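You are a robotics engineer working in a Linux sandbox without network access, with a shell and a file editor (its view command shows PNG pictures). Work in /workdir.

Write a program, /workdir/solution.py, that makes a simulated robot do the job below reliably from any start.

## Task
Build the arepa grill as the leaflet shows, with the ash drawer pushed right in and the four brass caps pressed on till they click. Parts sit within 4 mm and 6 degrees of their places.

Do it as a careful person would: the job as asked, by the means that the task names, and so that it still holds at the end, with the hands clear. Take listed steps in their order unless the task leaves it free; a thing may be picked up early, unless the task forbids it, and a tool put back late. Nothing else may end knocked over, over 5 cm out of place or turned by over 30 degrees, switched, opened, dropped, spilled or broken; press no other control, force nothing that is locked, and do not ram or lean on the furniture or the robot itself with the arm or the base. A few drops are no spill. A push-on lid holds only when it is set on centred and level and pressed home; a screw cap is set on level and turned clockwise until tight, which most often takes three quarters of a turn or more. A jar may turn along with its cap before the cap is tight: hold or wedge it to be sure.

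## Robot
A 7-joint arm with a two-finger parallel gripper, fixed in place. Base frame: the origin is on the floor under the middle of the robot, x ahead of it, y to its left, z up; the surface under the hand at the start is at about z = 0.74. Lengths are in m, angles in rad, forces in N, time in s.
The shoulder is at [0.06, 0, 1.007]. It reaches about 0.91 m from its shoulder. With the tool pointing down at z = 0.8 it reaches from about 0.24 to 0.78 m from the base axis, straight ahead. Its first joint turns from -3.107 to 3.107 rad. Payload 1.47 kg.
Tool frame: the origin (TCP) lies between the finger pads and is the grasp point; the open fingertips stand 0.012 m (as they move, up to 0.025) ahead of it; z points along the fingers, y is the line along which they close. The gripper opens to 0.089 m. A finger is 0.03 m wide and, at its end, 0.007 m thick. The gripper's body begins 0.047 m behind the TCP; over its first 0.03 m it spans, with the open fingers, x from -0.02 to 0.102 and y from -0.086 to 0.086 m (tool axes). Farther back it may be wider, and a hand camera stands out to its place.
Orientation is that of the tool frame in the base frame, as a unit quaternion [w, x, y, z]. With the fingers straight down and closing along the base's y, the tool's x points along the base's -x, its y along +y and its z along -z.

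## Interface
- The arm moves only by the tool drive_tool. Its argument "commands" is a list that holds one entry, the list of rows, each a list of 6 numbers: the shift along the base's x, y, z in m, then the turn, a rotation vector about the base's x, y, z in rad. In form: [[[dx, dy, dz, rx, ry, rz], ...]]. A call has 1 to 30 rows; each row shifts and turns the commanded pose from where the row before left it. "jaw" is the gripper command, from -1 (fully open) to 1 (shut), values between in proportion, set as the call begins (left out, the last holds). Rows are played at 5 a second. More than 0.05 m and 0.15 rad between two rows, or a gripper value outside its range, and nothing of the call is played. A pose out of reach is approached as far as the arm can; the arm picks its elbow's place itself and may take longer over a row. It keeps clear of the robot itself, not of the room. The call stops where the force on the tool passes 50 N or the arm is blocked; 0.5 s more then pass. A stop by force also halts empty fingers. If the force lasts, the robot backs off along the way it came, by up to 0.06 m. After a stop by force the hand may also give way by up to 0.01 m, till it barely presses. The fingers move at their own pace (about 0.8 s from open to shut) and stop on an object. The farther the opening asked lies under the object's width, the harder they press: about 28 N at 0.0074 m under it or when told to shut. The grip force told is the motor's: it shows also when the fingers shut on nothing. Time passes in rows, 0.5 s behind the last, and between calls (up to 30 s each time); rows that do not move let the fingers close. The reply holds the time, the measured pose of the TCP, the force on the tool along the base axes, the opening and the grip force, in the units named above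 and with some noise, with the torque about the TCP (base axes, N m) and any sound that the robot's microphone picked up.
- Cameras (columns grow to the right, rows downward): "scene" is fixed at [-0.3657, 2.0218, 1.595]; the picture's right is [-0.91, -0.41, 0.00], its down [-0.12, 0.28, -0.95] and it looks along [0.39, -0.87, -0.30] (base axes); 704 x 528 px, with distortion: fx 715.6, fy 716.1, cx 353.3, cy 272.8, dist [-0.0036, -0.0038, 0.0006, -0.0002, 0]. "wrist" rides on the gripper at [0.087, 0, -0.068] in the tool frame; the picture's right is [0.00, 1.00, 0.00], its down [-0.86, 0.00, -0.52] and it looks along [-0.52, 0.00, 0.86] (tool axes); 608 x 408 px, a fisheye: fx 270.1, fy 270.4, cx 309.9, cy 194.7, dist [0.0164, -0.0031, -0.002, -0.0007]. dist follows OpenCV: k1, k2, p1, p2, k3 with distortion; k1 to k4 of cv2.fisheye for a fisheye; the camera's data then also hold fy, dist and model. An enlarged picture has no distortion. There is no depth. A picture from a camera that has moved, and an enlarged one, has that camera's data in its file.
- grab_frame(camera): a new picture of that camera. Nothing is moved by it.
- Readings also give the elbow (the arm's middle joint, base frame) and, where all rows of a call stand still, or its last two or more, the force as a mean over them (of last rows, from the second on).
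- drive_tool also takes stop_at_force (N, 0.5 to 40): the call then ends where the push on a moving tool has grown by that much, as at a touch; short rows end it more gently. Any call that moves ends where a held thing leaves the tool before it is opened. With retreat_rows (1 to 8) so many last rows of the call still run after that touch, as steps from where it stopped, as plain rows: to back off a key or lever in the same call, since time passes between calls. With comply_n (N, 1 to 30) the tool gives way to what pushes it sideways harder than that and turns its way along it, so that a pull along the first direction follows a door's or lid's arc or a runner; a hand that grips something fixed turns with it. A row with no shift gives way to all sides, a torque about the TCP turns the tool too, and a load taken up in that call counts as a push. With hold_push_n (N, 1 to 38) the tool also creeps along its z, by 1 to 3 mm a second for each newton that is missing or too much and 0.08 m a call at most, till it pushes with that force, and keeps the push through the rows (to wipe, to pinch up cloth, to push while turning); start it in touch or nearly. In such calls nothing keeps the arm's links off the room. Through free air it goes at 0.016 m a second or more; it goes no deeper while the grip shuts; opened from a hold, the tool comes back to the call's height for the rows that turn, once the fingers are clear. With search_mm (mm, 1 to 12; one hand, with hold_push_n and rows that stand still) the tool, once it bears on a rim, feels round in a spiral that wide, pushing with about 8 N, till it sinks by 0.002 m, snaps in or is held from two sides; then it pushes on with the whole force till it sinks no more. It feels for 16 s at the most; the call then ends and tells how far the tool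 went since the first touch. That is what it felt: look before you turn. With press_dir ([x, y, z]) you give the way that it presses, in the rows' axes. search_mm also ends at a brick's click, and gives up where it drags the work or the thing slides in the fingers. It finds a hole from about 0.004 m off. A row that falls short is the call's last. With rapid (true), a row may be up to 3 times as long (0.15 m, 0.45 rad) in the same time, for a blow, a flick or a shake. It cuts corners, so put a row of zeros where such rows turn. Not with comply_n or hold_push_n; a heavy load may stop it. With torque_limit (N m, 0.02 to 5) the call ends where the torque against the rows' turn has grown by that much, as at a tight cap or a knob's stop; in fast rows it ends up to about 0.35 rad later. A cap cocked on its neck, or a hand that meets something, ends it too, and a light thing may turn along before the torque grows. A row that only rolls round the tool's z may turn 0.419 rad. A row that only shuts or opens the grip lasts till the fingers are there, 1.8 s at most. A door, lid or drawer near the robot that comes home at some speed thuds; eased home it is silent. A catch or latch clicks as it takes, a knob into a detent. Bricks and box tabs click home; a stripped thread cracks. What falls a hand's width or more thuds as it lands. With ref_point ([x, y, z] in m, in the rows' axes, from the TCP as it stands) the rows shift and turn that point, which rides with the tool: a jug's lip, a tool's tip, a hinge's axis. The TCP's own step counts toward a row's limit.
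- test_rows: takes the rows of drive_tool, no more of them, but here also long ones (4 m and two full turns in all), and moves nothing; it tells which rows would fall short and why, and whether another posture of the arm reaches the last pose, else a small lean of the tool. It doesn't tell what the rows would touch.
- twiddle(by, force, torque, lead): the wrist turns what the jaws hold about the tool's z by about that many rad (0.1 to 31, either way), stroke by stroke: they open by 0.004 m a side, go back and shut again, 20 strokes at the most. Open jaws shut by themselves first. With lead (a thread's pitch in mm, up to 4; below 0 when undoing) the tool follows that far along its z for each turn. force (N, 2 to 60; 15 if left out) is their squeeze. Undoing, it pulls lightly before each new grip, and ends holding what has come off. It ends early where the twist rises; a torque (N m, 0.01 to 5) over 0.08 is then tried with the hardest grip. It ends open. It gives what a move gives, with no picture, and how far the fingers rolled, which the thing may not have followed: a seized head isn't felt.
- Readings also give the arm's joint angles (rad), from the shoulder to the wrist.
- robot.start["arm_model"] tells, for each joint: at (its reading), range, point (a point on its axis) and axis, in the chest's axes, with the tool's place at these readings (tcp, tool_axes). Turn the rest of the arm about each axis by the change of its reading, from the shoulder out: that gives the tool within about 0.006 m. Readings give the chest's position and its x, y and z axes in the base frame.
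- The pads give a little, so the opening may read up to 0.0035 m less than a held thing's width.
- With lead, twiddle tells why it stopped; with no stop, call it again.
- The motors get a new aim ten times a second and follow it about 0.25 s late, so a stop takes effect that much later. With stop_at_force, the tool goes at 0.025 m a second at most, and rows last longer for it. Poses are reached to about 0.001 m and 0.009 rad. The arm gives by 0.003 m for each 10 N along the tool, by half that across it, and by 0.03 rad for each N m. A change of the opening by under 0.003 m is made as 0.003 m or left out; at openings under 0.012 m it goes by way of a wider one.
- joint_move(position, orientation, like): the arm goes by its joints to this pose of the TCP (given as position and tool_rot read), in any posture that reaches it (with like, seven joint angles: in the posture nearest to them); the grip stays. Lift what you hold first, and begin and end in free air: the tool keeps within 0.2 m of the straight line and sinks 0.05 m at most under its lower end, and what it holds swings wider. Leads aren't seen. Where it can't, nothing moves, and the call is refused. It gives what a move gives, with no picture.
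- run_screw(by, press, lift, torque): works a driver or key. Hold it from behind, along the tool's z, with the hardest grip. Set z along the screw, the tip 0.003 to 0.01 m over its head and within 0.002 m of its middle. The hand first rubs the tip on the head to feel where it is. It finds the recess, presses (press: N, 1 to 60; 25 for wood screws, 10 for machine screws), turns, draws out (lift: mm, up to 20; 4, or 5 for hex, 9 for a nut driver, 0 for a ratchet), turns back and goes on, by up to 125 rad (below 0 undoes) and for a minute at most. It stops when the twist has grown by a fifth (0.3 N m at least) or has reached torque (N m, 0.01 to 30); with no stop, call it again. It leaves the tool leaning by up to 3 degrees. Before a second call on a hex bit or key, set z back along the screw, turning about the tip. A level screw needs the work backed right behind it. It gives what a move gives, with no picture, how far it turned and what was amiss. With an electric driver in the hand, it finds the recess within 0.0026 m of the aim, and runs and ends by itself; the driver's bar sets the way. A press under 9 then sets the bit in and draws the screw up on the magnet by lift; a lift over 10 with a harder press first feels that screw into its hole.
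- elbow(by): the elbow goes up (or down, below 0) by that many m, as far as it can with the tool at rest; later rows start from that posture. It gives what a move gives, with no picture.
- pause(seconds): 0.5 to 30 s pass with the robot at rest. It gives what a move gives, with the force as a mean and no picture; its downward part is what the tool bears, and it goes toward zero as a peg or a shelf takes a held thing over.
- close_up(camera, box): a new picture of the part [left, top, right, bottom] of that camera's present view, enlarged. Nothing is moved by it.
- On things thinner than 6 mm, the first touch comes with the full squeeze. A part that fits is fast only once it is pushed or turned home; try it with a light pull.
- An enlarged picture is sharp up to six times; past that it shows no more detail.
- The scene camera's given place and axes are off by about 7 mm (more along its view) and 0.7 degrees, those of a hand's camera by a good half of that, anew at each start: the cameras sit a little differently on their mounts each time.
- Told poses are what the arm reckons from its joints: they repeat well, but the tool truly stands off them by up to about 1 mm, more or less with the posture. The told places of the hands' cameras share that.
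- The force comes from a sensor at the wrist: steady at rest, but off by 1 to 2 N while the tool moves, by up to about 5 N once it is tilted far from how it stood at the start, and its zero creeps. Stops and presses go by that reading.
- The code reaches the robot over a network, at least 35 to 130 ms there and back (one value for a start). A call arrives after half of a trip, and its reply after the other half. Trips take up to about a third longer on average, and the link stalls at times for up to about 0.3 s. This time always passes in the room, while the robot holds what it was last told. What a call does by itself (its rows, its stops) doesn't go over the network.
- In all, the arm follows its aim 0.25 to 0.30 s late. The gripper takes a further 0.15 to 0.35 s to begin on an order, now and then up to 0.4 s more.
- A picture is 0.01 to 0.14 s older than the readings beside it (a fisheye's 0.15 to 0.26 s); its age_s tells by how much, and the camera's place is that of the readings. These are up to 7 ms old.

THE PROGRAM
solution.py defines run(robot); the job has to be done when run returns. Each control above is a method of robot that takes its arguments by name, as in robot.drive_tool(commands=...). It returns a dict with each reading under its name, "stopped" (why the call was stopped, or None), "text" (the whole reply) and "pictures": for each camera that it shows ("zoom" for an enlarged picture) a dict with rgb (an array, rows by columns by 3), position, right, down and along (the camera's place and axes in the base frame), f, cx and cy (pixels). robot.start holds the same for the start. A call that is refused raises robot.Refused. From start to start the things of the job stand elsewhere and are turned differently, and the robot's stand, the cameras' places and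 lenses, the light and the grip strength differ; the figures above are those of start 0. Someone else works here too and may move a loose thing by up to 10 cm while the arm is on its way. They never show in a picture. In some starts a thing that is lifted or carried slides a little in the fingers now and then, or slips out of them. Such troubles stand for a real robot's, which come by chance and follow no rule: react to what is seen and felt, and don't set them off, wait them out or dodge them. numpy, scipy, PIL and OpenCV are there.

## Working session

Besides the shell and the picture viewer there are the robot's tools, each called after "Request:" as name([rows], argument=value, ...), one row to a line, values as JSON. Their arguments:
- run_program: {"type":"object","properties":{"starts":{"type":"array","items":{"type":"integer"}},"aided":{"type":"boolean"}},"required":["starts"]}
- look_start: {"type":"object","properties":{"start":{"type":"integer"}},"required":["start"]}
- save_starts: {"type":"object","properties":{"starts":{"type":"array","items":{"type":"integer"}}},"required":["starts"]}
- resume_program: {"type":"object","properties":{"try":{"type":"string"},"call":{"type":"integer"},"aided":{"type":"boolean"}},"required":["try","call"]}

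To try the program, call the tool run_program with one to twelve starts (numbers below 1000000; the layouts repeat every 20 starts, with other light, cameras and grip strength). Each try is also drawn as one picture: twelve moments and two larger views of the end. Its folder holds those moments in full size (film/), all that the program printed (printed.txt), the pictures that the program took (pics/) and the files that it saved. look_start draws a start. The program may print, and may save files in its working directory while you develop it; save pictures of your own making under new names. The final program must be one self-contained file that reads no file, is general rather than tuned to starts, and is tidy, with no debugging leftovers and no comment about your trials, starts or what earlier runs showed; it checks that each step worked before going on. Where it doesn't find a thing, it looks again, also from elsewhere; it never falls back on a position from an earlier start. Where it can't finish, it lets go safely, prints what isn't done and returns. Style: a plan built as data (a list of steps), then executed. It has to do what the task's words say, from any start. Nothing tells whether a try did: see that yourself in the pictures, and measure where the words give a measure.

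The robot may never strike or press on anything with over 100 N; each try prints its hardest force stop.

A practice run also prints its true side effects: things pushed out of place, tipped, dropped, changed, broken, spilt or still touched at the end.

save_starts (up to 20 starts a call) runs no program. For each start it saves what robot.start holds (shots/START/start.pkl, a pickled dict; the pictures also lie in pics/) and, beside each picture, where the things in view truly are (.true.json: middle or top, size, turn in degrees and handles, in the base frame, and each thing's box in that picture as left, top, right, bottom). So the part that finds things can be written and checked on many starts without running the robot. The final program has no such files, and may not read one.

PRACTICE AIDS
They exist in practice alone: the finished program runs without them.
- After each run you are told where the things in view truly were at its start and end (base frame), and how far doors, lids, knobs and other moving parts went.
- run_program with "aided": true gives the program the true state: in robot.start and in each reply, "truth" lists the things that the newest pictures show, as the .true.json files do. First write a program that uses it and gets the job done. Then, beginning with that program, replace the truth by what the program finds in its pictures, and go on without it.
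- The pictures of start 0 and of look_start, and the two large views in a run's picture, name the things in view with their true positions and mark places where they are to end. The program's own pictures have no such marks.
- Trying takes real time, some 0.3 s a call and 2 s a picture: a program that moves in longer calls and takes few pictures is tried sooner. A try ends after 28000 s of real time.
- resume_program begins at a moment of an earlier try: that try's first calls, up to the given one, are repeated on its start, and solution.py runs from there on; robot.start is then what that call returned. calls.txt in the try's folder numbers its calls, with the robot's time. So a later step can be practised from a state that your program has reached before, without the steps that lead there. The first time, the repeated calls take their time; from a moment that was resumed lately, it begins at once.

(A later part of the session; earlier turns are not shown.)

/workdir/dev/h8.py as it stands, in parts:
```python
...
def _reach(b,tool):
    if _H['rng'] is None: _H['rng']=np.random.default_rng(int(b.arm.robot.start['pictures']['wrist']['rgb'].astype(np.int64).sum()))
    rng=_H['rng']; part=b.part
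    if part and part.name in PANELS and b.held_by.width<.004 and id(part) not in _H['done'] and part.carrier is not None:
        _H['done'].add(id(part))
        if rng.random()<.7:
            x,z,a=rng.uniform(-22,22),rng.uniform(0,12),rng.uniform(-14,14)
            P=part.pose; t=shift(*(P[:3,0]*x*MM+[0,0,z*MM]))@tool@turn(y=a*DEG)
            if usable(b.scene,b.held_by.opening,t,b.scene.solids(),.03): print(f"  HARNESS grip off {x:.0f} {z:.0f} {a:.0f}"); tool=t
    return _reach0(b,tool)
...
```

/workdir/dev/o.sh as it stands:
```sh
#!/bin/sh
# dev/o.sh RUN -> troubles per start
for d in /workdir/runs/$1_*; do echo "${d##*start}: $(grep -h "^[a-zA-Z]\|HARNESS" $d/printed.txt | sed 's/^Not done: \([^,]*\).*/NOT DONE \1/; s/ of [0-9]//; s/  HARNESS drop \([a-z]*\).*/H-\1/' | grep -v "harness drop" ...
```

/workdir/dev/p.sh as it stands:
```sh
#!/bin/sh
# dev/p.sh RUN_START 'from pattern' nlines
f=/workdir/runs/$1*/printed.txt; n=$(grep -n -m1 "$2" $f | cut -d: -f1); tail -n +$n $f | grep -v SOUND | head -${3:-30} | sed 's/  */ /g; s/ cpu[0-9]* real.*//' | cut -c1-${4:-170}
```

Request:
run_program(starts=[196,197,198,199,200,201,202,203,204,206,210,211], aided=true)

```text
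start 196: the program ran to its end; ended at 1258 s after 595 calls; force stops 0; side effects: none; picture: runs/030_start196/film.png
truly, at the start (base frame, m): grill base middle [0.519, 0.028, 0.757], turned 5.0 degrees; grooved corner post middle [0.385, 0.34, 0.813], turned -90.0 degrees; grooved corner post middle [0.385, 0.286, 0.813], turned -90.0 degrees; grooved corner post middle [0.385, 0.232, 0.813], turned -90.0 degrees; grooved corner post middle [0.385, 0.178, 0.813], turned -90.0 degrees; notched side panel middle [0.639, 0.265, 0.797], turned -90.0 degrees; ledged end panel middle [0.534, 0.265, 0.797], turned -90.0 degrees; notched side panel middle [0.589, 0.265, 0.797], turned -90.0 degrees; ledged end panel middle [0.481, 0.265, 0.797], turned -90.0 degrees; ash drawer middle [0.712, -0.455, 0.749], turned 82.0 degrees; charcoal grate middle [0.572, -0.181, 0.762], turned 22.0 degrees; grill bar middle [0.349, -0.418, 0.765], turned 0.0 degrees; grill bar middle [0.377, -0.418, 0.765], turned 0.0 degrees; grill bar middle [0.403, -0.418, 0.765], turned 0.0 degrees; grill bar middle [0.431, -0.418, 0.765], turned 0.0 degrees; grill bar middle [0.459, -0.418, 0.765], turned 0.0 degrees
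truly, at the end (base frame, m): grill base middle [0.493, -0.008, 0.757], turned -26.0 degrees; grooved corner post middle [0.556, -0.117, 0.815], turned 153.0 degrees; grooved corner post middle [0.368, -0.024, 0.815], turned -116.0 degrees; grooved corner post middle [0.618, 0.008, 0.815], turned -116.0 degrees; grooved corner post middle [0.43, 0.102, 0.815], turned -117.0 degrees; notched side panel middle [0.462, -0.07, 0.821], turned 154.0 degrees; ledged end panel middle [0.588, -0.054, 0.821], turned -116.0 degrees; notched side panel middle [0.524, 0.054, 0.821], turned 154.0 degrees; ledged end panel middle [0.399, 0.039, 0.821], turned -116.0 degrees; ash drawer middle [0.486, -0.023, 0.761], turned -26.0 degrees; charcoal grate middle [0.591, -0.249, 0.762], turned 52.0 degrees; grill bar middle [0.349, -0.418, 0.765], turned 0.0 degrees; grill bar middle [0.377, -0.418, 0.765], turned 0.0 degrees; grill bar middle [0.403, -0.418, 0.765], turned 0.0 degrees; grill bar middle [0.431, -0.418, 0.765], turned 0.0 degrees; grill bar middle [0.459, -0.418, 0.765], turned 0.0 degrees
                                                                                                                                                                                                                                                                                                                                                                                                                                                                                                                                                                                                                                                                                                                                                                                                                                                                                                                                                                                                                                                                                                                                                                                                                                                                                                                                           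                                                                                                                                                                                                                                                                                                                                                                                                                                                                                                                                                                                                                                                                                                                                                                                                                                                                                                                                                                                                                                                                                                                                                                                                                   END c595 t1258 cpu137 real1478 rss463

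start 197: the program ran to its end; ended at 754 s after 369 calls; force stops 0; side effects: none; picture: runs/030_start197/film.png
truly, at the start (base frame, m): grill base middle [0.591, 0.014, 0.757], turned -19.0 degrees; grooved corner post middle [0.435, 0.34, 0.813], turned -90.0 degrees; grooved corner post middle [0.435, 0.286, 0.813], turned -90.0 degrees; grooved corner post middle [0.435, 0.232, 0.813], turned -90.0 degrees; grooved corner post middle [0.435, 0.178, 0.813], turned -90.0 degrees; notched side panel middle [0.689, 0.265, 0.797], turned -90.0 degrees; ledged end panel middle [0.584, 0.265, 0.797], turned -90.0 degrees; notched side panel middle [0.639, 0.265, 0.797], turned -90.0 degrees; ledged end panel middle [0.531, 0.265, 0.797], turned -90.0 degrees; ash drawer middle [0.69, -0.388, 0.749], turned -80.0 degrees; charcoal grate middle [0.635, -0.193, 0.762], turned 1.0 degrees; grill bar middle [0.399, -0.418, 0.765], turned 0.0 degrees; grill bar middle [0.427, -0.418, 0.765], turned 0.0 degrees; grill bar middle [0.453, -0.418, 0.765], turned 0.0 degrees; grill bar middle [0.481, -0.418, 0.765], turned 0.0 degrees; grill bar middle [0.509, -0.418, 0.765], turned 0.0 degrees
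truly, at the end (base frame, m): grill base middle [0.564, -0.027, 0.757], turned -56.0 degrees; grooved corner post middle [0.564, -0.153, 0.815], turned -146.0 degrees; grooved corner post middle [0.448, 0.022, 0.815], turned -56.0 degrees; grooved corner post middle [0.681, -0.075, 0.815], turned -56.0 degrees; grooved corner post middle [0.564, 0.1, 0.815], turned -56.0 degrees; notched side panel middle [0.507, -0.066, 0.821], turned 124.0 degrees; ledged end panel middle [0.623, -0.113, 0.821], turned -146.0 degrees; notched side panel middle [0.623, 0.012, 0.821], turned 124.0 degrees; ledged end panel middle [0.507, 0.061, 0.821], turned -146.0 degrees; ash drawer middle [0.551, -0.036, 0.761], turned -56.0 degrees; charcoal grate middle [0.47, 0.47, 0.762], turned -178.0 degrees; grill bar middle [0.399, -0.418, 0.765], turned 0.0 degrees; grill bar middle [0.427, -0.418, 0.765], turned 0.0 degrees; grill bar middle [0.453, -0.418, 0.765], turned 0.0 degrees; grill bar middle [0.481, -0.418, 0.765], turned 0.0 degrees; grill bar middle [0.509, -0.418, 0.765], turned 0.0 degrees
                                                                                                                                                                                                                                                                                                                                                                                                                                                                                                                                                                                                                                                                                                                                                                                                                                                                                                                                                                                                                                                                                                                                                                                                                                                                                                                                              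                                                                                                                                                                                                                                                                                                                                                                                                                                                                                                                                                                                                                                                                                                                                                                                                                                                                                                                                                                                                                                                                                                                                                                                                                   END c369 t754 cpu45 real917 rss282

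start 198: the program ran to its end; ended at 828 s after 396 calls; force stops 0; side effects: none; picture: runs/030_start198/film.png
truly, at the start (base frame, m): grill base middle [0.704, -0.039, 0.757], turned 106.0 degrees; grooved corner post middle [0.535, 0.34, 0.813], turned -90.0 degrees; grooved corner post middle [0.535, 0.286, 0.813], turned -90.0 degrees; grooved corner post middle [0.535, 0.232, 0.813], turned -90.0 degrees; grooved corner post middle [0.535, 0.178, 0.813], turned -90.0 degrees; notched side panel middle [0.789, 0.265, 0.797], turned -90.0 degrees; ledged end panel middle [0.684, 0.265, 0.797], turned -90.0 degrees; notched side panel middle [0.739, 0.265, 0.797], turned -90.0 degrees; ledged end panel middle [0.631, 0.265, 0.797], turned -90.0 degrees; ash drawer middle [0.808, -0.428, 0.749], turned -97.0 degrees; charcoal grate middle [0.699, -0.258, 0.762], turned -1.0 degrees; grill bar middle [0.499, -0.418, 0.765], turned 0.0 degrees; grill bar middle [0.527, -0.418, 0.765], turned 0.0 degrees; grill bar middle [0.553, -0.418, 0.765], turned 0.0 degrees; grill bar middle [0.581, -0.418, 0.765], turned 0.0 degrees; grill bar middle [0.609, -0.418, 0.765], turned 0.0 degrees
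truly, at the end (base frame, m): grill base middle [0.589, -0.043, 0.757], turned -72.0 degrees; grooved corner post middle [0.555, -0.165, 0.815], turned -72.0 degrees; grooved corner post middle [0.491, 0.035, 0.815], turned -72.0 degrees; grooved corner post middle [0.688, -0.122, 0.815], turned -72.0 degrees; grooved corner post middle [0.624, 0.078, 0.815], turned -72.0 degrees; notched side panel middle [0.523, -0.065, 0.821], turned -72.0 degrees; ledged end panel middle [0.621, -0.144, 0.821], turned -162.0 degrees; notched side panel middle [0.656, -0.023, 0.821], turned 108.0 degrees; ledged end panel middle [0.558, 0.057, 0.821], turned -162.0 degrees; ash drawer middle [0.574, -0.048, 0.761], turned -72.0 degrees; charcoal grate middle [0.699, -0.258, 0.762], turned -1.0 degrees; grill bar middle [0.499, -0.418, 0.765], turned 0.0 degrees; grill bar middle [0.526, -0.414, 0.765], turned -1.0 degrees; grill bar middle [0.553, -0.417, 0.765], turned 0.0 degrees; grill bar middle [0.581, -0.418, 0.765], turned 0.0 degrees; grill bar middle [0.609, -0.418, 0.765], turned 0.0 degrees
                                                                                                                                                                                                                                                                                                                                                                                                                                                                                                                                                                                                                                                                                                                                                                                                                                                                                                                                                                                                                                                                                                                                                                                                                                                                                                                                          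                                                                                                                                                                                                                                                                                                                                                                                                                                                                                                                                                                                                                                                                                                                                                                                                                                                                                                                                                                                                                                                                                                                                                                                                                      END c396 t828 cpu85 real1042 rss457

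start 199: the program ran to its end; ended at 799 s after 402 calls; force stops 0; side effects: none; picture: runs/030_start199/film.png
truly, at the start (base frame, m): grill base middle [0.492, 0.022, 0.757], turned -71.0 degrees; grooved corner post middle [0.435, 0.39, 0.813], turned -90.0 degrees; grooved corner post middle [0.435, 0.336, 0.813], turned -90.0 degrees; grooved corner post middle [0.435, 0.282, 0.813], turned -90.0 degrees; grooved corner post middle [0.435, 0.228, 0.813], turned -90.0 degrees; notched side panel middle [0.689, 0.315, 0.797], turned -90.0 degrees; ledged end panel middle [0.584, 0.315, 0.797], turned -90.0 degrees; notched side panel middle [0.639, 0.315, 0.797], turned -90.0 degrees; ledged end panel middle [0.531, 0.315, 0.797], turned -90.0 degrees; ash drawer middle [0.773, -0.402, 0.749], turned 79.0 degrees; charcoal grate middle [0.605, -0.201, 0.762], turned 0.0 degrees; grill bar middle [0.399, -0.368, 0.765], turned 0.0 degrees; grill bar middle [0.427, -0.368, 0.765], turned 0.0 degrees; grill bar middle [0.453, -0.368, 0.765], turned 0.0 degrees; grill bar middle [0.481, -0.368, 0.765], turned 0.0 degrees; grill bar middle [0.509, -0.368, 0.765], turned 0.0 degrees
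truly, at the end (base frame, m): grill base middle [0.57, 0.02, 0.757], turned -62.0 degrees; grooved corner post middle [0.558, -0.106, 0.815], turned -152.0 degrees; grooved corner post middle [0.458, 0.079, 0.815], turned -62.0 degrees; grooved corner post middle [0.681, -0.039, 0.815], turned -61.0 degrees; grooved corner post middle [0.582, 0.146, 0.815], turned -62.0 degrees; notched side panel middle [0.508, -0.014, 0.821], turned 118.0 degrees; ledged end panel middle [0.619, -0.073, 0.821], turned -152.0 degrees; notched side panel middle [0.632, 0.053, 0.821], turned 119.0 degrees; ledged end panel middle [0.52, 0.113, 0.821], turned -152.0 degrees; ash drawer middle [0.556, 0.013, 0.761], turned -62.0 degrees; charcoal grate middle [0.67, -0.23, 0.762], turned 30.0 degrees; grill bar middle [0.399, -0.368, 0.765], turned 0.0 degrees; grill bar middle [0.509, -0.368, 0.765], turned 0.0 degrees; grill bar middle [0.537, -0.368, 0.765], turned 0.0 degrees; brass post cap middle [0.35, -0.23, 0.748], turned -164.0 degrees; brass post cap middle [0.397, -0.242, 0.748], turned 150.0 degrees
                                                                                                                                                                                                                                                                                                                                                                                                                                                                                                                                                                                                                                                                                                                                                                                                                                                                                                                                                                                                                                                                                                                                                                                                                                                                                                                                     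                                                                                                                                                                                                                                                                                                                                                                                                                                                                                                                                                                                                                                                                                                                                                                                                                                                                                                                                                                                                                                                                                                                                                                                                                           END c402 t799 cpu60 real1013 rss294

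start 200: the program ran to its end; ended at 761 s after 402 calls; force stops 0; side effects: none; picture: runs/030_start200/film.png
truly, at the start (base frame, m): grill base middle [0.522, 0.043, 0.757], turned -161.0 degrees; grooved corner post middle [0.435, 0.39, 0.813], turned -90.0 degrees; grooved corner post middle [0.435, 0.336, 0.813], turned -90.0 degrees; grooved corner post middle [0.435, 0.282, 0.813], turned -90.0 degrees; grooved corner post middle [0.435, 0.228, 0.813], turned -90.0 degrees; notched side panel middle [0.689, 0.315, 0.797], turned -90.0 degrees; ledged end panel middle [0.584, 0.315, 0.797], turned -90.0 degrees; notched side panel middle [0.639, 0.315, 0.797], turned -90.0 degrees; ledged end panel middle [0.531, 0.315, 0.797], turned -90.0 degrees; ash drawer middle [0.724, -0.5, 0.749], turned 17.0 degrees; charcoal grate middle [0.643, -0.213, 0.762], turned 1.0 degrees; grill bar middle [0.399, -0.368, 0.765], turned 0.0 degrees; grill bar middle [0.427, -0.368, 0.765], turned 0.0 degrees; grill bar middle [0.453, -0.368, 0.765], turned 0.0 degrees; grill bar middle [0.481, -0.368, 0.765], turned 0.0 degrees; grill bar middle [0.509, -0.368, 0.765], turned 0.0 degrees
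truly, at the end (base frame, m): grill base middle [0.507, 0.0, 0.757], turned -126.0 degrees; grooved corner post middle [0.389, -0.044, 0.815], turned 144.0 degrees; grooved corner post middle [0.513, 0.126, 0.815], turned -37.0 degrees; grooved corner post middle [0.502, -0.126, 0.815], turned -126.0 degrees; grooved corner post middle [0.626, 0.043, 0.815], turned -126.0 degrees; notched side panel middle [0.451, 0.041, 0.821], turned -126.0 degrees; ledged end panel middle [0.447, -0.085, 0.821], turned 144.0 degrees; notched side panel middle [0.565, -0.041, 0.821], turned -126.0 degrees; ledged end panel middle [0.57, 0.084, 0.821], turned 144.0 degrees; ash drawer middle [0.495, 0.009, 0.761], turned -126.0 degrees; charcoal grate middle [0.643, -0.213, 0.762], turned 1.0 degrees; grill bar middle [0.399, -0.368, 0.765], turned 0.0 degrees; grill bar middle [0.427, -0.368, 0.765], turned 0.0 degrees; grill bar middle [0.453, -0.368, 0.765], turned 0.0 degrees; grill bar middle [0.481, -0.368, 0.765], turned 0.0 degrees; grill bar middle [0.509, -0.368, 0.765], turned 0.0 degrees
                                                                                                                                                                                                                                                                                                                                                                                                                                                                                                                                                                                                                                                                                                                                                                                                                                                                                                                                                                                                                                                                                                                                                                                                                                                                                                                                              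                                                                                                                                                                                                                                                                                                                                                                                                                                                                                                                                                                                                                                                                                                                                                                                                                                                                                                                                                                                                                                                                                                                                                                                                                   END c402 t761 cpu63 real973 rss281

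start 201: the program ran to its end; ended at 842 s after 439 calls; force stops 0; side effects: none; picture: runs/030_start201/film.png
truly, at the start (base frame, m): grill base middle [0.617, -0.081, 0.757], turned 103.0 degrees; grooved corner post middle [0.485, 0.29, 0.813], turned -90.0 degrees; grooved corner post middle [0.485, 0.236, 0.813], turned -90.0 degrees; grooved corner post middle [0.485, 0.182, 0.813], turned -90.0 degrees; grooved corner post middle [0.485, 0.128, 0.813], turned -90.0 degrees; notched side panel middle [0.739, 0.215, 0.797], turned -90.0 degrees; ledged end panel middle [0.634, 0.215, 0.797], turned -90.0 degrees; notched side panel middle [0.689, 0.215, 0.797], turned -90.0 degrees; ledged end panel middle [0.581, 0.215, 0.797], turned -90.0 degrees; ash drawer middle [0.747, -0.527, 0.749], turned 50.0 degrees; charcoal grate middle [0.691, -0.304, 0.762], turned 0.0 degrees; grill bar middle [0.449, -0.468, 0.765], turned 0.0 degrees; grill bar middle [0.477, -0.468, 0.765], turned 0.0 degrees; grill bar middle [0.503, -0.468, 0.765], turned 0.0 degrees; grill bar middle [0.531, -0.468, 0.765], turned 0.0 degrees; grill bar middle [0.559, -0.468, 0.765], turned 0.0 degrees
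truly, at the end (base frame, m): grill base middle [0.556, -0.079, 0.757], turned -42.0 degrees; grooved corner post middle [0.588, -0.201, 0.815], turned -132.0 degrees; grooved corner post middle [0.431, -0.061, 0.815], turned -131.0 degrees; grooved corner post middle [0.681, -0.096, 0.815], turned -132.0 degrees; grooved corner post middle [0.524, 0.043, 0.815], turned -41.0 degrees; notched side panel middle [0.51, -0.131, 0.821], turned 138.0 degrees; ledged end panel middle [0.634, -0.149, 0.821], turned -131.0 degrees; notched side panel middle [0.603, -0.026, 0.821], turned 138.0 degrees; ledged end panel middle [0.477, -0.009, 0.821], turned -132.0 degrees; ash drawer middle [0.545, -0.091, 0.761], turned -42.0 degrees; charcoal grate middle [0.691, -0.304, 0.762], turned 0.0 degrees; grill bar middle [0.449, -0.468, 0.765], turned 0.0 degrees; grill bar middle [0.477, -0.468, 0.765], turned 0.0 degrees; grill bar middle [0.503, -0.468, 0.765], turned 0.0 degrees; grill bar middle [0.531, -0.468, 0.765], turned 0.0 degrees; grill bar middle [0.559, -0.468, 0.765], turned 0.0 degrees
                                                                                                                                                                                                                                                                                                                                                                                                                                                                                                                                                                                                                                                                                                                                                                                                                                                                                                                                                                                                                                                                                                                                                                                                                                                                                                                                        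                                                                                                                                                                                                                                                                                                                                                                                                                                                                                                                                                                                                                                                                                                                                                                                                                                                                                                                                                                                                                                                                                                                                                                                                                        END c439 t842 cpu81 real1079 rss460

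start 202: the program ran to its end; ended at 780 s after 396 calls; force stops 0; side effects: none; picture: runs/030_start202/film.png
truly, at the start (base frame, m): grill base middle [0.606, -0.088, 0.757], turned 91.0 degrees; grooved corner post middle [0.385, 0.29, 0.813], turned -90.0 degrees; grooved corner post middle [0.385, 0.236, 0.813], turned -90.0 degrees; grooved corner post middle [0.385, 0.182, 0.813], turned -90.0 degrees; grooved corner post middle [0.385, 0.128, 0.813], turned -90.0 degrees; notched side panel middle [0.639, 0.215, 0.797], turned -90.0 degrees; ledged end panel middle [0.534, 0.215, 0.797], turned -90.0 degrees; notched side panel middle [0.589, 0.215, 0.797], turned -90.0 degrees; ledged end panel middle [0.481, 0.215, 0.797], turned -90.0 degrees; ash drawer middle [0.67, -0.539, 0.749], turned -152.0 degrees; charcoal grate middle [0.584, -0.309, 0.762], turned 1.0 degrees; grill bar middle [0.349, -0.468, 0.765], turned 0.0 degrees; grill bar middle [0.377, -0.468, 0.765], turned 0.0 degrees; grill bar middle [0.403, -0.468, 0.765], turned 0.0 degrees; grill bar middle [0.431, -0.468, 0.765], turned 0.0 degrees; grill bar middle [0.459, -0.468, 0.765], turned 0.0 degrees
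truly, at the end (base frame, m): grill base middle [0.572, -0.082, 0.757], turned -36.0 degrees; grooved corner post middle [0.616, -0.2, 0.815], turned -126.0 degrees; grooved corner post middle [0.445, -0.078, 0.815], turned -126.0 degrees; grooved corner post middle [0.698, -0.087, 0.815], turned -126.0 degrees; grooved corner post middle [0.527, 0.036, 0.815], turned -126.0 degrees; notched side panel middle [0.532, -0.139, 0.821], turned 144.0 degrees; ledged end panel middle [0.658, -0.143, 0.821], turned -126.0 degrees; notched side panel middle [0.614, -0.025, 0.821], turned 144.0 degrees; ledged end panel middle [0.487, -0.021, 0.821], turned -126.0 degrees; ash drawer middle [0.563, -0.095, 0.761], turned -36.0 degrees; charcoal grate middle [0.451, 0.431, 0.762], turned -179.0 degrees; grill bar middle [0.349, -0.468, 0.765], turned 0.0 degrees; grill bar middle [0.377, -0.468, 0.765], turned 0.0 degrees; grill bar middle [0.403, -0.468, 0.765], turned 0.0 degrees; grill bar middle [0.431, -0.468, 0.765], turned 0.0 degrees; grill bar middle [0.459, -0.468, 0.765], turned 0.0 degrees
                                                                                                                                                                                                                                                                                                                                                                                                                                                                                                                                                                                                                                                                                                                                                                                                                                                                                                                                                                                                                                                                                                                                                                                                                                                                                                                                      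                                                                                                                                                                                                                                                                                                                                                                                                                                                                                                                                                                                                                                                                                                                                                                                                                                                                                                                                                                                                                                                                                                                                                                                                                           END c396 t780 cpu52 real979 rss289

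start 203: the program ran to its end; ended at 788 s after 404 calls; force stops 0; side effects: none; picture: runs/030_start203/film.png
truly, at the start (base frame, m): grill base middle [0.566, -0.021, 0.757], turned -153.0 degrees; grooved corner post middle [0.435, 0.34, 0.813], turned -90.0 degrees; grooved corner post middle [0.435, 0.286, 0.813], turned -90.0 degrees; grooved corner post middle [0.435, 0.232, 0.813], turned -90.0 degrees; grooved corner post middle [0.435, 0.178, 0.813], turned -90.0 degrees; notched side panel middle [0.689, 0.265, 0.797], turned -90.0 degrees; ledged end panel middle [0.584, 0.265, 0.797], turned -90.0 degrees; notched side panel middle [0.639, 0.265, 0.797], turned -90.0 degrees; ledged end panel middle [0.531, 0.265, 0.797], turned -90.0 degrees; ash drawer middle [0.804, -0.43, 0.749], turned -100.0 degrees; charcoal grate middle [0.637, -0.248, 0.762], turned -8.0 degrees; grill bar middle [0.399, -0.418, 0.765], turned 0.0 degrees; grill bar middle [0.427, -0.418, 0.765], turned 0.0 degrees; grill bar middle [0.453, -0.418, 0.765], turned 0.0 degrees; grill bar middle [0.481, -0.418, 0.765], turned 0.0 degrees; grill bar middle [0.509, -0.418, 0.765], turned 0.0 degrees
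truly, at the end (base frame, m): grill base middle [0.567, -0.032, 0.757], turned -69.0 degrees; grooved corner post middle [0.539, -0.155, 0.815], turned -69.0 degrees; grooved corner post middle [0.464, 0.041, 0.815], turned -68.0 degrees; grooved corner post middle [0.67, -0.105, 0.815], turned -69.0 degrees; grooved corner post middle [0.595, 0.091, 0.815], turned -69.0 degrees; notched side panel middle [0.502, -0.058, 0.821], turned 111.0 degrees; ledged end panel middle [0.605, -0.13, 0.821], turned -159.0 degrees; notched side panel middle [0.633, -0.007, 0.821], turned 111.0 degrees; ledged end panel middle [0.53, 0.067, 0.821], turned -159.0 degrees; ash drawer middle [0.552, -0.038, 0.761], turned -69.0 degrees; charcoal grate middle [0.67, -0.251, 0.762], turned 22.0 degrees; grill bar middle [0.481, -0.418, 0.765], turned 0.0 degrees; grill bar middle [0.509, -0.418, 0.765], turned 0.0 degrees; grill bar middle [0.537, -0.418, 0.765], turned 0.0 degrees; brass post cap middle [0.481, -0.254, 0.748], turned -107.0 degrees; brass post cap middle [0.401, -0.293, 0.748], turned -82.0 degrees
                                                                                                                                                                                                                                                                                                                                                                                                                                                                                                                                                                                                                                                                                                                                                                                                                                                                                                                                                                                                                                                                                                                                                                                                                                                                                                                                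                                                                                                                                                                                                                                                                                                                                                                                                                                                                                                                                                                                                                                                                                                                                                                                                                                                                                                                                                                                                                                                                                                                                                                                                                                 END c404 t788 cpu55 real959 rss301

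start 204: the program ran to its end; ended at 732 s after 383 calls; force stops 0; side effects: none; picture: runs/030_start204/film.png
truly, at the start (base frame, m): grill base middle [0.575, -0.02, 0.757], turned -86.0 degrees; grooved corner post middle [0.385, 0.34, 0.813], turned -90.0 degrees; grooved corner post middle [0.385, 0.286, 0.813], turned -90.0 degrees; grooved corner post middle [0.385, 0.232, 0.813], turned -90.0 degrees; grooved corner post middle [0.385, 0.178, 0.813], turned -90.0 degrees; notched side panel middle [0.639, 0.265, 0.797], turned -90.0 degrees; ledged end panel middle [0.534, 0.265, 0.797], turned -90.0 degrees; notched side panel middle [0.589, 0.265, 0.797], turned -90.0 degrees; ledged end panel middle [0.481, 0.265, 0.797], turned -90.0 degrees; ash drawer middle [0.679, -0.445, 0.749], turned -123.0 degrees; charcoal grate middle [0.58, -0.254, 0.762], turned 4.0 degrees; grill bar middle [0.349, -0.418, 0.765], turned 0.0 degrees; grill bar middle [0.377, -0.418, 0.765], turned 0.0 degrees; grill bar middle [0.403, -0.418, 0.765], turned 0.0 degrees; grill bar middle [0.431, -0.418, 0.765], turned 0.0 degrees; grill bar middle [0.459, -0.418, 0.765], turned 0.0 degrees
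truly, at the end (base frame, m): grill base middle [0.566, -0.03, 0.757], turned -67.0 degrees; grooved corner post middle [0.543, -0.154, 0.815], turned -157.0 degrees; grooved corner post middle [0.46, 0.038, 0.815], turned -66.0 degrees; grooved corner post middle [0.672, -0.099, 0.815], turned -67.0 degrees; grooved corner post middle [0.588, 0.094, 0.815], turned -67.0 degrees; notched side panel middle [0.502, -0.058, 0.821], turned 113.0 degrees; ledged end panel middle [0.607, -0.126, 0.821], turned -157.0 degrees; notched side panel middle [0.63, -0.003, 0.821], turned 113.0 degrees; ledged end panel middle [0.525, 0.066, 0.821], turned -157.0 degrees; ash drawer middle [0.551, -0.036, 0.761], turned -67.0 degrees; charcoal grate middle [0.58, -0.254, 0.762], turned 4.0 degrees; grill bar middle [0.349, -0.418, 0.765], turned 0.0 degrees; grill bar middle [0.377, -0.418, 0.765], turned 0.0 degrees; grill bar middle [0.459, -0.418, 0.765], turned 0.0 degrees; grill bar middle [0.487, -0.418, 0.765], turned 0.0 degrees; brass post cap middle [0.329, -0.27, 0.748], turned -44.0 degrees
                                                                                                                                                                                                                                                                                                                                                                                                                                                                                                                                                                                                                                                                                                                                                                                                                                                                                                                                                                                                                                                                                                                                                                                                                                                                                                                                         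                                                                                                                                                                                                                                                                                                                                                                                                                                                                                                                                                                                                                                                                                                                                                                                                                                                                                                                                                                                                                                                                                                                                                                                                                        END c383 t732 cpu47 real918 rss283

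start 206: the program ran to its end; ended at 809 s after 408 calls; force stops 0; side effects: none; picture: runs/030_start206/film.png
truly, at the start (base frame, m): grill base middle [0.387, 0.029, 0.757], turned -88.0 degrees; grooved corner post middle [0.385, 0.39, 0.813], turned -90.0 degrees; grooved corner post middle [0.385, 0.336, 0.813], turned -90.0 degrees; grooved corner post middle [0.385, 0.282, 0.813], turned -90.0 degrees; grooved corner post middle [0.385, 0.228, 0.813], turned -90.0 degrees; notched side panel middle [0.639, 0.315, 0.797], turned -90.0 degrees; ledged end panel middle [0.534, 0.315, 0.797], turned -90.0 degrees; notched side panel middle [0.589, 0.315, 0.797], turned -90.0 degrees; ledged end panel middle [0.481, 0.315, 0.797], turned -90.0 degrees; ash drawer middle [0.633, -0.408, 0.749], turned -5.0 degrees; charcoal grate middle [0.623, -0.084, 0.762], turned -84.0 degrees; grill bar middle [0.349, -0.368, 0.765], turned 0.0 degrees; grill bar middle [0.377, -0.368, 0.765], turned 0.0 degrees; grill bar middle [0.403, -0.368, 0.765], turned 0.0 degrees; grill bar middle [0.431, -0.368, 0.765], turned 0.0 degrees; grill bar middle [0.459, -0.368, 0.765], turned 0.0 degrees
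truly, at the end (base frame, m): grill base middle [0.452, 0.02, 0.757], turned -47.0 degrees; grooved corner post middle [0.472, -0.105, 0.815], turned 133.0 degrees; grooved corner post middle [0.33, 0.05, 0.815], turned -137.0 degrees; grooved corner post middle [0.575, -0.01, 0.815], turned -47.0 degrees; grooved corner post middle [0.433, 0.145, 0.815], turned -47.0 degrees; notched side panel middle [0.401, -0.028, 0.821], turned 133.0 degrees; ledged end panel middle [0.524, -0.057, 0.821], turned -137.0 degrees; notched side panel middle [0.503, 0.068, 0.821], turned 133.0 degrees; ledged end panel middle [0.382, 0.098, 0.821], turned -137.0 degrees; ash drawer middle [0.44, 0.009, 0.761], turned -47.0 degrees; charcoal grate middle [0.59, -0.21, 0.762], turned -144.0 degrees; grill bar middle [0.403, -0.368, 0.765], turned 0.0 degrees; grill bar middle [0.431, -0.368, 0.765], turned 0.0 degrees; grill bar middle [0.459, -0.368, 0.765], turned 0.0 degrees; grill bar middle [0.487, -0.368, 0.765], turned 0.0 degrees; brass post cap middle [0.349, -0.511, 0.748], turned 121.0 degrees
                                                                                                                                                                                                                                                                                                                                                                                                                                                                                                                                                                                                                                                                                                                                                                                                                                                                                                                                                                                                                                                                                                                                                                                                                                                                                                                                           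                                                                                                                                                                                                                                                                                                                                                                                                                                                                                                                                                                                                                                                                                                                                                                                                                                                                                                                                                                                                                                                                                                                                                                                                                     END c408 t809 cpu58 real1021 rss284

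start 210: the program ran to its end; ended at 796 s after 405 calls; force stops 0; side effects: none; picture: runs/030_start210/film.png
truly, at the start (base frame, m): grill base middle [0.552, 0.105, 0.757], turned -24.0 degrees; grooved corner post middle [0.435, 0.44, 0.813], turned -90.0 degrees; grooved corner post middle [0.435, 0.386, 0.813], turned -90.0 degrees; grooved corner post middle [0.435, 0.332, 0.813], turned -90.0 degrees; grooved corner post middle [0.435, 0.278, 0.813], turned -90.0 degrees; notched side panel middle [0.689, 0.365, 0.797], turned -90.0 degrees; ledged end panel middle [0.584, 0.365, 0.797], turned -90.0 degrees; notched side panel middle [0.639, 0.365, 0.797], turned -90.0 degrees; ledged end panel middle [0.531, 0.365, 0.797], turned -90.0 degrees; ash drawer middle [0.677, -0.339, 0.749], turned 106.0 degrees; charcoal grate middle [0.649, -0.138, 0.762], turned -18.0 degrees; grill bar middle [0.399, -0.318, 0.765], turned 0.0 degrees; grill bar middle [0.427, -0.318, 0.765], turned 0.0 degrees; grill bar middle [0.453, -0.318, 0.765], turned 0.0 degrees; grill bar middle [0.481, -0.318, 0.765], turned 0.0 degrees; grill bar middle [0.509, -0.318, 0.765], turned 0.0 degrees
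truly, at the end (base frame, m): grill base middle [0.54, 0.064, 0.757], turned -113.0 degrees; grooved corner post middle [0.435, -0.006, 0.815], turned 158.0 degrees; grooved corner post middle [0.515, 0.188, 0.815], turned -112.0 degrees; grooved corner post middle [0.564, -0.06, 0.815], turned -113.0 degrees; grooved corner post middle [0.645, 0.134, 0.815], turned -113.0 degrees; notched side panel middle [0.474, 0.091, 0.821], turned -113.0 degrees; ledged end panel middle [0.5, -0.033, 0.821], turned 157.0 degrees; notched side panel middle [0.604, 0.037, 0.821], turned -113.0 degrees; ledged end panel middle [0.581, 0.161, 0.821], turned 158.0 degrees; ash drawer middle [0.525, 0.07, 0.761], turned -113.0 degrees; charcoal grate middle [0.65, -0.13, 0.762], turned -138.0 degrees; grill bar middle [0.399, -0.318, 0.765], turned 0.0 degrees; grill bar middle [0.427, -0.318, 0.765], turned 0.0 degrees; grill bar middle [0.453, -0.318, 0.765], turned 0.0 degrees; grill bar middle [0.481, -0.318, 0.765], turned 0.0 degrees; grill bar middle [0.509, -0.318, 0.765], turned 0.0 degrees
                                                                                                                                                                                                                                                                                                                                                                                                                                                                                                                                                                                                                                                                                                                                                                                                                                                                                                                                                                                                                                                                                                                                                                                                                                                                                                                                               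                                                                                                                                                                                                                                                                                                                                                                                                                                                                                                                                                                                                                                                                                                                                                                                                                                                                                                                                                                                                                                                                                                                                                                                                                  END c405 t796 cpu64 real974 rss457

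start 211: the program ran to its end; ended at 668 s after 313 calls; force stops 0; side effects: none; picture: runs/030_start211/film.png
truly, at the start (base frame, m): grill base middle [0.61, 0.035, 0.757], turned 55.0 degrees; grooved corner post middle [0.435, 0.39, 0.813], turned -90.0 degrees; grooved corner post middle [0.435, 0.336, 0.813], turned -90.0 degrees; grooved corner post middle [0.435, 0.282, 0.813], turned -90.0 degrees; grooved corner post middle [0.435, 0.228, 0.813], turned -90.0 degrees; notched side panel middle [0.689, 0.315, 0.797], turned -90.0 degrees; ledged end panel middle [0.584, 0.315, 0.797], turned -90.0 degrees; notched side panel middle [0.639, 0.315, 0.797], turned -90.0 degrees; ledged end panel middle [0.531, 0.315, 0.797], turned -90.0 degrees; ash drawer middle [0.79, -0.434, 0.749], turned 86.0 degrees; charcoal grate middle [0.622, -0.202, 0.762], turned -1.0 degrees; grill bar middle [0.399, -0.368, 0.765], turned 0.0 degrees; grill bar middle [0.427, -0.368, 0.765], turned 0.0 degrees; grill bar middle [0.453, -0.368, 0.765], turned 0.0 degrees; grill bar middle [0.481, -0.368, 0.765], turned 0.0 degrees; grill bar middle [0.509, -0.368, 0.765], turned 0.0 degrees
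truly, at the end (base frame, m): grill base middle [0.511, 0.02, 0.757], turned -44.0 degrees; grooved corner post middle [0.539, -0.103, 0.815], turned 136.0 degrees; grooved corner post middle [0.387, 0.043, 0.815], turned -43.0 degrees; grooved corner post middle [0.635, -0.002, 0.815], turned -134.0 degrees; notched side panel middle [0.464, -0.03, 0.821], turned 136.0 degrees; ledged end panel middle [0.587, -0.052, 0.821], turned -133.0 degrees; notched side panel middle [0.56, 0.071, 0.821], turned 136.0 degrees; ledged end panel middle [0.435, 0.094, 0.821], turned -134.0 degrees; ash drawer middle [0.5, 0.009, 0.761], turned -44.0 degrees; charcoal grate middle [0.622, -0.202, 0.762], turned -1.0 degrees; grill bar middle [0.399, -0.368, 0.765], turned 0.0 degrees; grill bar middle [0.427, -0.368, 0.765], turned 0.0 degrees; grill bar middle [0.453, -0.368, 0.765], turned 0.0 degrees; grill bar middle [0.481, -0.368, 0.765], turned 0.0 degrees; grill bar middle [0.509, -0.368, 0.765], turned 0.0 degrees; grill bar middle [0.537, -0.368, 0.765], turned 0.0 degrees
                                                                                                                                                                                                                                                                                                                                                                                                                                                                                                                                                                                                                                                                                                                                                                                                                                                                                                                                                                                                                                                                                                                                                                                                                                                                                                                                                             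                                                                                                                                                                                                                                                                                                                                                                                                                                                                                                                                                                                                                                                                                                                                                                                                                                                                                                                                                                                                                                                                                                                                                                                                    END c313 t668 cpu45 real853 rss303
```

```bash
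cd /workdir && dev/o.sh 030; for d in runs/030_*; do echo "${d##*start}: $(grep -h "HARNESS grip\|overhang\|panel (held)\|^[se].* panel" $d/printed.txt | sed 's/  */ /g; s/ s[0-9]* c[0-9]* \(.\).* panel (held) sup [0-9.>]*\([0-9]\.[0-9][0-9]\)\/[0-9]* d\[\(.*\)\]\[[^ ]* \([^ ]*\) .*\] vs truth \(\[[^]]*\]\).*/\1 \2 [\3] \4 e\5/; s/HARNESS grip off/H/; s/overhang c[0-9]* \(-*[0-9]*\).*/o\1/; s/.*has slid.*/SLID/; s/.*not go down/JAM/; s/\.[0-9]\([] ]\)/\1/g' | tr '\n' ';' | cut -c1-560)"; done
```

```text
196: x HARNESS grip off -6 4 14;side panel 1: the side panel did not go down;side panel 1: the side panel slipped out of the fingers;x HARNESS grip off -16 1 11;side panel 2: the side panel did not go down;side panel 2: the side panel has slid in the fingers;x HARNESS grip off -4 10 12;end panel 1: the end panel did not go down;end panel 2: the end panel was not where it had been;x HARNESS base off; unfolds 7
197: x HARNESS grip off -21 0 4;side panel 2: the side panel did not go down;x HARNESS grip off 19 2 4;end panel 1: the end panel did not go down;x HARNESS grip off -14 5 -3;end panel 2: the end panel did not go down;x HARNESS base off; unfolds 3
198: base: the fingers did not close on the part;x HARNESS grip off -20 3 -14;end panel 1: the end panel did not go down;x HARNESS base off; unfolds 4
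199: x HARNESS grip off -4 8 -5;side panel 1: the side panel did not go down;x HARNESS grip off 4 10 2;side panel 2: the side panel did not go down;x HARNESS grip off -16 7 11;end panel 1: the end panel has slid in the fingers;x HARNESS grip off 6 1 6;end panel 2: the end panel did not go down;x HARNESS base off; unfolds 4
200: x HARNESS grip off 17 8 11;side panel 1: the side panel did not go down;x HARNESS grip off 2 5 -1;x HARNESS grip off -7 9 -13;end panel 1: the end panel has slid in the fingers;x HARNESS grip off -10 11 -13;end panel 2: the end panel has slid in the fingers;x HARNESS base off; unfolds 4
201: base: the fingers did not close on the part;x HARNESS grip off -8 8 -7;side panel 1: the side panel has slid in the fingers;x HARNESS grip off 17 1 6;end panel 1: the end panel did not go down;x HARNESS grip off -9 4 12;end panel 2: the end panel did not go down;end panel 2: the end panel has slid in the fingers;x HARNESS base off; unfolds 4
202: x HARNESS grip off -10 9 1;side panel 1: the side panel did not go down;x HARNESS grip off -16 6 6;side panel 2: the side panel did not go down;x HARNESS grip off 1 9 4;end panel 1: the end panel did not go down;x HARNESS base off; unfolds 2
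203: x HARNESS grip off 11 7 4;side panel 1: the side panel did not go down;x HARNESS grip off -22 1 -7;side panel 2: the side panel has slid in the fingers;x HARNESS grip off 3 1 13;end panel 2: the end panel did not go down;x HARNESS base off; unfolds 5
204: x HARNESS grip off -1 8 12;side panel 2: the side panel has slid in the fingers;x HARNESS grip off -19 0 12;3x end panel 1: the end panel did not go down;x HARNESS base off; unfolds 3
206: x HARNESS grip off 8 8 -3;x HARNESS grip off -18 8 9;side panel 2: the side panel did not go down;x HARNESS grip off 18 8 9;end panel 1: the end panel did not go down;x HARNESS grip off 10 7 8;end panel 2: the end panel did not go down;x HARNESS base off; unfolds 3
210: x HARNESS grip off -17 0 7;end panel 1: the end panel did not go down;x HARNESS grip off 5 2 6;end panel 2: the end panel did not go down;drawer 1: the arm was stopped on its way;x HARNESS base off; unfolds 3
211: x HARNESS grip off -20 4 -11;side panel 1: the side panel has slid in the fingers;x HARNESS base off; unfolds 5
196:  H -6 4 14;s 0.64 [0 -0 0] -0 e[4 -2 3];JAM; o-40; o-10;side panel 1 of 2: the side panel slipped out of the fingers;s 0.77 [0 -0 -0] -0 e[0 0 0];s 0.81 [-1 0 0] 1 e[-0 0 0]; H -16 1 11;s 0.56 [-0 -0 -1] 0 e[-6 3 3];JAM; o16; o15;s 0.66 [10 -0 -1] 1 e[30 -14 2];SLID; o-34; o0;s 0.71 [-0 -0 -1] 0 e[2 -1 1]; H -4 10 12;e 0.73 [0 -1 1] 0 e[2 7 7];JAM; o1; o1;e 0.88 [1 0 -0] 0 e[-0 0 0];end panel 2 of 2: the end panel was not where it had been;e 0.74 [1 0 1] 0 e[1 -0 -0];e 0.76 [-0 -0 -1] 0 e[-1 -1 3];
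197: s 0.73 [0 0 -0] 0 e[-0 0 0]; H -21 0 4;s 0.69 [0 0 -0] -0 e[-8 13 1];JAM; o18; o1;s 0.71 [0 0 -0] 0 e[-1 0 0]; H 19 2 4;e 0.74 [0 -0 1] -0 e[18 12 -0];JAM; o-22; o0;e 0.93 [0 0 -0] 0 e[-1 -0 0]; H -14 5 -3;e 0.76 [0 -0 1] 0 e[-12 -7 2];JAM; o12; o-2;e 0.92 [1 -1 -1] 0 e[-1 -0 1];
198: s 0.72 [-1 0 -2] -0 e[-0 1 0];s 0.81 [6 -0 -0] -2 e[-0 0 -1]; H -20 3 -14;e 0.58 [0 -0 -1] 0 e[-28 -8 -2];JAM; o21; o0;e 0.90 [1 -0 -0] 0 e[-0 0 -0];e 0.93 [0 -0 -1] 0 e[0 0 1];
199:  H -4 8 -5;s 0.62 [0 0 0] 0 e[-4 6 6];JAM; o2; o2;s 0.77 [1 1 -0] 0 e[-0 -1 0]; H 4 10 2;s 0.70 [0 1 1] -0 e[2 -6 8];JAM; o-6; o-1;s 0.70 [-0 0 -1] -0 e[-1 0 1]; H -16 7 11;e 0.80 [1 0 6] -5 e[-7 -4 1];SLID; o10; o-2;e 0.83 [2 0 -2] -0 e[-0 -1 1]; H 6 1 6;e 0.73 [0 -0 0] -0 e[9 4 -0];JAM; o-11; o0;e 0.83 [2 0 -1] 0 e[0 -0 0];
200:  H 17 8 11;s 0.71 [0 0 4] -0 e[14 20 0];JAM; o-23; o0;s 0.75 [0 0 -0] 0 e[-0 -0 -0]; H 2 5 -1;s 0.73 [-0 0 -1] -0 e[0 0 5]; H -7 9 -13;e 0.80 [6 -0 3] 4 e[-6 5 2];SLID; o0; o0;e 0.93 [1 -0 -0] 0 e[0 0 0]; H -10 11 -13;e 0.91 [10 -0 7] 15 e[1 0 0];SLID; o1; o1;e 0.94 [0 0 -0] 0 e[0 -0 -0];
201:  H -8 8 -7;s 0.66 [7 -0 -2] 7 e[0 -0 9];SLID; o-1; o-1;s 0.76 [1 0 -1] 0 e[0 -0 0];s 0.70 [-1 -0 -0] -0 e[0 0 1]; H 17 1 6;e 0.70 [-0 -0 -1] -0 e[14 15 1];JAM; o-19; o1;e 0.88 [2 -1 -3] 0 e[1 1 3]; H -9 4 12;e 0.85 [0 -0 -0] -0 e[1 1 4];JAM; o-12; o8;e 0.92 [6 -0 -4] 1 e[2 3 4];SLID; o-4; o0;e 0.82 [2 0 -1] 0 e[0 1 0];
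202:  H -10 9 1;s 0.63 [-0 0 1] -0 e[-7 6 7];JAM; o10; o0;s 0.78 [-0 0 -0] 0 e[-0 1 -0]; H -16 6 6;s 0.64 [0 0 0] 0 e[-8 6 6];JAM; o11; o0;s 0.78 [1 -0 -0] 0 e[0 0 -0]; H 1 9 4;e 0.78 [0 0 3] -0 e[3 2 4];JAM; o-4; o-1;e 0.81 [1 0 -0] 0 e[0 0 -0];e 0.84 [0 0 0] 0 e[0 0 -0];
203:  H 11 7 4;s 0.70 [-0 0 0] -0 e[4 -13 5];JAM; o-14; o0;s 0.75 [0 0 -1] 0 e[-0 0 0]; H -22 1 -7;s 0.65 [-3 0 -6] 3 e[-9 24 5];SLID; o23; o0;s 0.65 [1 -0 -3] 0 e[-0 1 6];e 0.92 [0 -0 -1] -0 e[0 1 1]; H 3 1 13;e 0.73 [0 -0 0] -0 e[12 6 -1];JAM; o-4; o0;e 0.86 [2 -0 -1] -0 e[0 1 0];
204: s 0.77 [0 0 -0] 0 e[-0 0 1]; H -1 8 12;s 0.76 [-0 0 14] -0 e[2 -6 -7];SLID; o-13; o0;s 0.75 [0 -0 -0] -0 e[-0 0 0]; H -19 0 12;e 0.86 [-0 -0 0] -0 e[-10 -4 2];JAM; o22; o-11;e 0.73 [0 -0 -2] 0 e[-11 -4 1];JAM; o11; o-13;e 0.75 [1 0 -1] 0 e[-12 -5 1];JAM; o13; o-1;e 0.88 [1 0 -1] 0 e[-0 0 1];e 0.93 [0 0 -1] 0 e[0 0 0];
206:  H 8 8 -3;s 0.73 [-0 0 2] 0 e[4 -4 5]; H -18 8 9;s 0.71 [-0 0 1] -0 e[-6 7 10];JAM; o13; o-1;s 0.73 [0 -0 -0] 0 e[-0 0 0]; H 18 8 9;e 0.84 [-0 -0 1] -0 e[18 17 2];JAM; o-22; o2;e 0.88 [0 -1 -1] 0 e[-0 -0 0]; H 10 7 8;e 0.73 [-0 -0 3] -0 e[11 10 2];JAM; o-10; o1;e 0.94 [0 -0 -0] 0 e[-0 -0 0];
210: s 0.73 [0 -0 -1] 0 e[-0 0 0];s 0.76 [-0 0 -1] 0 e[-0 0 0]; H -17 0 7;e 0.79 [-0 0 3] -0 e[-12 5 3];JAM; o14; o9;e 0.91 [0 0 -1] 0 e[-0 -0 1]; H 5 2 6;e 0.80 [-0 -0 1] -0 e[7 -3 -0];JAM; o-9; o1;e 0.90 [1 -0 0] 0 e[-0 0 -0];
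211:  H -20 4 -11;s 0.53 [-1 -0 -6] 7 e[-17 16 5];SLID; o20; o0;s 0.72 [0 0 -0] 0 e[-0 0 -0];s 0.74 [-0 -0 -0] 0 e[0 0 -0];e 0.80 [-0 0 -1] -0 e[0 0 1];e 0.77 [-0 -0 -1] 0 e[0 0 1];
```

```bash
cd /workdir && for s in 196 204 201 210; do grep -h overhang runs/030_start$s/printed.txt | tr '\n' ';'; echo; done; ls runs/030_start204/pics | sed -n 1,400p | tail -30 | tr '\n' ' '; cat mont.py; dev/p.sh 030_start196 'HARNESS grip off -6' 22
```

```text
  overhang c298 -40 end 100;  overhang c300 -10 end 100;  overhang c362 16 end 100;  overhang c364 15 end 100;  overhang c377 -34 end 100;  overhang c379 0 end 100;  overhang c416 1 end 64;  overhang c418 1 end 64;
  overhang c214 -13 end 100;  overhang c216 0 end 100;  overhang c252 22 end 64;  overhang c254 -11 end 64;  overhang c271 11 end 64;  overhang c273 -13 end 64;  overhang c290 13 end 64;  overhang c292 -1 end 64;
  overhang c247 -1 end 100;  overhang c249 -1 end 100;  overhang c305 -19 end 64;  overhang c307 1 end 64;  overhang c345 -12 end 64;  overhang c347 8 end 64;  overhang c360 -4 end 64;  overhang c362 0 end 64;
  overhang c259 14 end 64;  overhang c261 9 end 64;  overhang c299 -9 end 64;  overhang c301 1 end 64;
340_zoom.json 340_zoom.png 349_zoom.json 349_zoom.png 351_zoom.json 351_zoom.png 360_zoom.json 360_zoom.png 368_zoom.json 368_zoom.png 371_zoom.json 371_zoom.png 372_zoom.json 372_zoom.png 373_zoom.json 373_zoom.png 374_zoom.json 374_zoom.png 378_zoom.json 378_zoom.png 391_zoom.json 391_zoom.png 396_zoom.json 396_zoom.png 404_zoom.json 404_zoom.png 422_zoom.json 422_zoom.png 432_zoom.json 432_zoom.png import sys,glob
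from PIL import Image, ImageDraw
# usage: mont.py cols size files...
cols=int(sys.argv[1]); sz=int(sys.argv[2]); fs=sys.argv[3:]
ims=[Image.open(f).convert('RGB') for f in fs]
ims=[i.resize((sz,int(sz*i.height/i.width)),Image.LANCZOS) for i in ims]
h=max(i.height for i in ims); rows=(len(ims)+cols-1)//cols
o=Image.new('RGB',(sz*cols,h*rows))
for k,(i,f) in enumerate(zip(ims,fs)):
    i=i.point(lambda v:int(255*(v/255)**0.7))
    ImageDraw.Draw(i).text((3,3),f.split('/')[-1],fill=(255,255,0)); o.paste(i,((k%cols)*sz,(k//cols)*h))
o.save('pics/m.png')
 HARNESS grip off -6 4 14
 s64 c285 side panel (held) sup 0.64>0.65>0.65>0.64/105 d[0.6 -0.7 0.4][-0.2 -0.1 -0.8] vs truth [4.0 -2.3 3.3] yaw 0.5 tilt 14 slid [-4.1 -0.7 3.7]
 s65 c285 base sup 0.78/453 d[0.4 0.8 0.0][0.0 0.0 0.1] vs truth [0.8 0.3 3.7] yaw -0.2 tilt 0
 c289 t586 at [524.7 54.2 891.2] F[2.2 -1.0 -0.9] w2.7 touch 
side panel 1 of 2: the side panel did not go down
 square up c290
 c294 t600 at [510.3 428.3 890.1] F[1.7 -0.5 -1.2] w2.7 touch 
 overhang c298 -40 end 100
 overhang c300 -10 end 100
side panel 1 of 2: the side panel slipped out of the fingers
 HUNT side panel c303 t614 from [460 427 787]
 views 3: 0.81 [455 472 13] t93 | 0.43 [455 472 13] t87 | 0.27 [532 58 80] t2
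 views 6: 0.89 [455 471 14] t93 | 0.48 [455 471 14] t87
 vs truth [0.6 0.2 0.3] tilt 93
== side panel 1 of 2 c316 t643
 take side panel [459.1 424.5 755.9] cost 7.1 lean 6 w 19 stretch 0.572 roll -40
 s66 c319 side panel sup 0.86/257 d[0.0 0.1 -0.7][-0.0 0.0 0.1] vs truth [0.6 0.3 -0.4] yaw -0.0 tilt 93
 s67 c325 side panel (held) sup 0.77/189 d[0.0 -0.0 -0.0][-0.0 -0.0 -0.0] vs truth [0.1 0.2 0.2] yaw 0.5 tilt 15 slid [6.5 -0.9 2.1]
 swing: tilt 16 tool lean 6 w18.8
 s68 c327 side panel (held) sup 0.81/202 d[-1.5 0.3 0.3][0.0 1.3 -0.0] vs truth [-0.2 0.2 0.3] yaw -0.2 tilt 1 slid [6.6 -0.1 2.6]
 s69 c327 base sup 0.63>0.63/473 d[-0.1 -0.3 0.0][0.0 0.0 0.1] vs truth [0.7 0.1 3.7] yaw -0.2 tilt 0
 c331 t685 at [528.3 62.4 889.0] F[-0.6 0.4 -2.3] w18.8 touch 
```

```bash
cd /workdir && ls runs/030_start204/pics | grep wrist.png | tr '\n' ' '; echo; ls runs/030_start196/pics | grep wrist.png | tr '\n' ' '; echo;  ls runs/030_start201/pics | grep wrist.png | tr '\n' ' '; echo; grep -n "grab_frame" runs/030_start204/calls.txt | tail -8 | tr '\n' ';'
```

```text
000_wrist.png 005_wrist.png 008_wrist.png 010_wrist.png 013_wrist.png 018_wrist.png 252_wrist.png 254_wrist.png 293_wrist.png 295_wrist.png 313_wrist.png 315_wrist.png 333_wrist.png 335_wrist.png 
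000_wrist.png 005_wrist.png 008_wrist.png 010_wrist.png 013_wrist.png 018_wrist.png 342_wrist.png 344_wrist.png 350_wrist.png 352_wrist.png 354_wrist.png 409_wrist.png 412_wrist.png 425_wrist.png 427_wrist.png 466_wrist.png 468_wrist.png 489_wrist.png 491_wrist.png 493_wrist.png 517_wrist.png 519_wrist.png 521_wrist.png 547_wrist.png 549_wrist.png 551_wrist.png 
000_wrist.png 005_wrist.png 007_wrist.png 010_wrist.png 012_wrist.png 017_wrist.png 162_wrist.png 164_wrist.png 166_wrist.png 285_wrist.png 287_wrist.png 347_wrist.png 349_wrist.png 389_wrist.png 391_wrist.png 405_wrist.png 407_wrist.png 
214:214 411.7 s grab_frame;216:216 412.9 s grab_frame;252:252 484.4 s grab_frame;254:254 486.0 s grab_frame;271:271 514.9 s grab_frame;273:273 516.1 s grab_frame;290:290 545.4 s grab_frame;292:292 546.6 s grab_frame;
```

```bash
cd /workdir && python mont.py 4 450 runs/030_start204/pics/{293,295,313,315}_wrist.png runs/030_start196/pics/{342,344,409,412}_wrist.png runs/030_start201/pics/{389,391}_wrist.png runs/030_start204/pics/{252,254}_wrist.png
```

```text
(no output)
```

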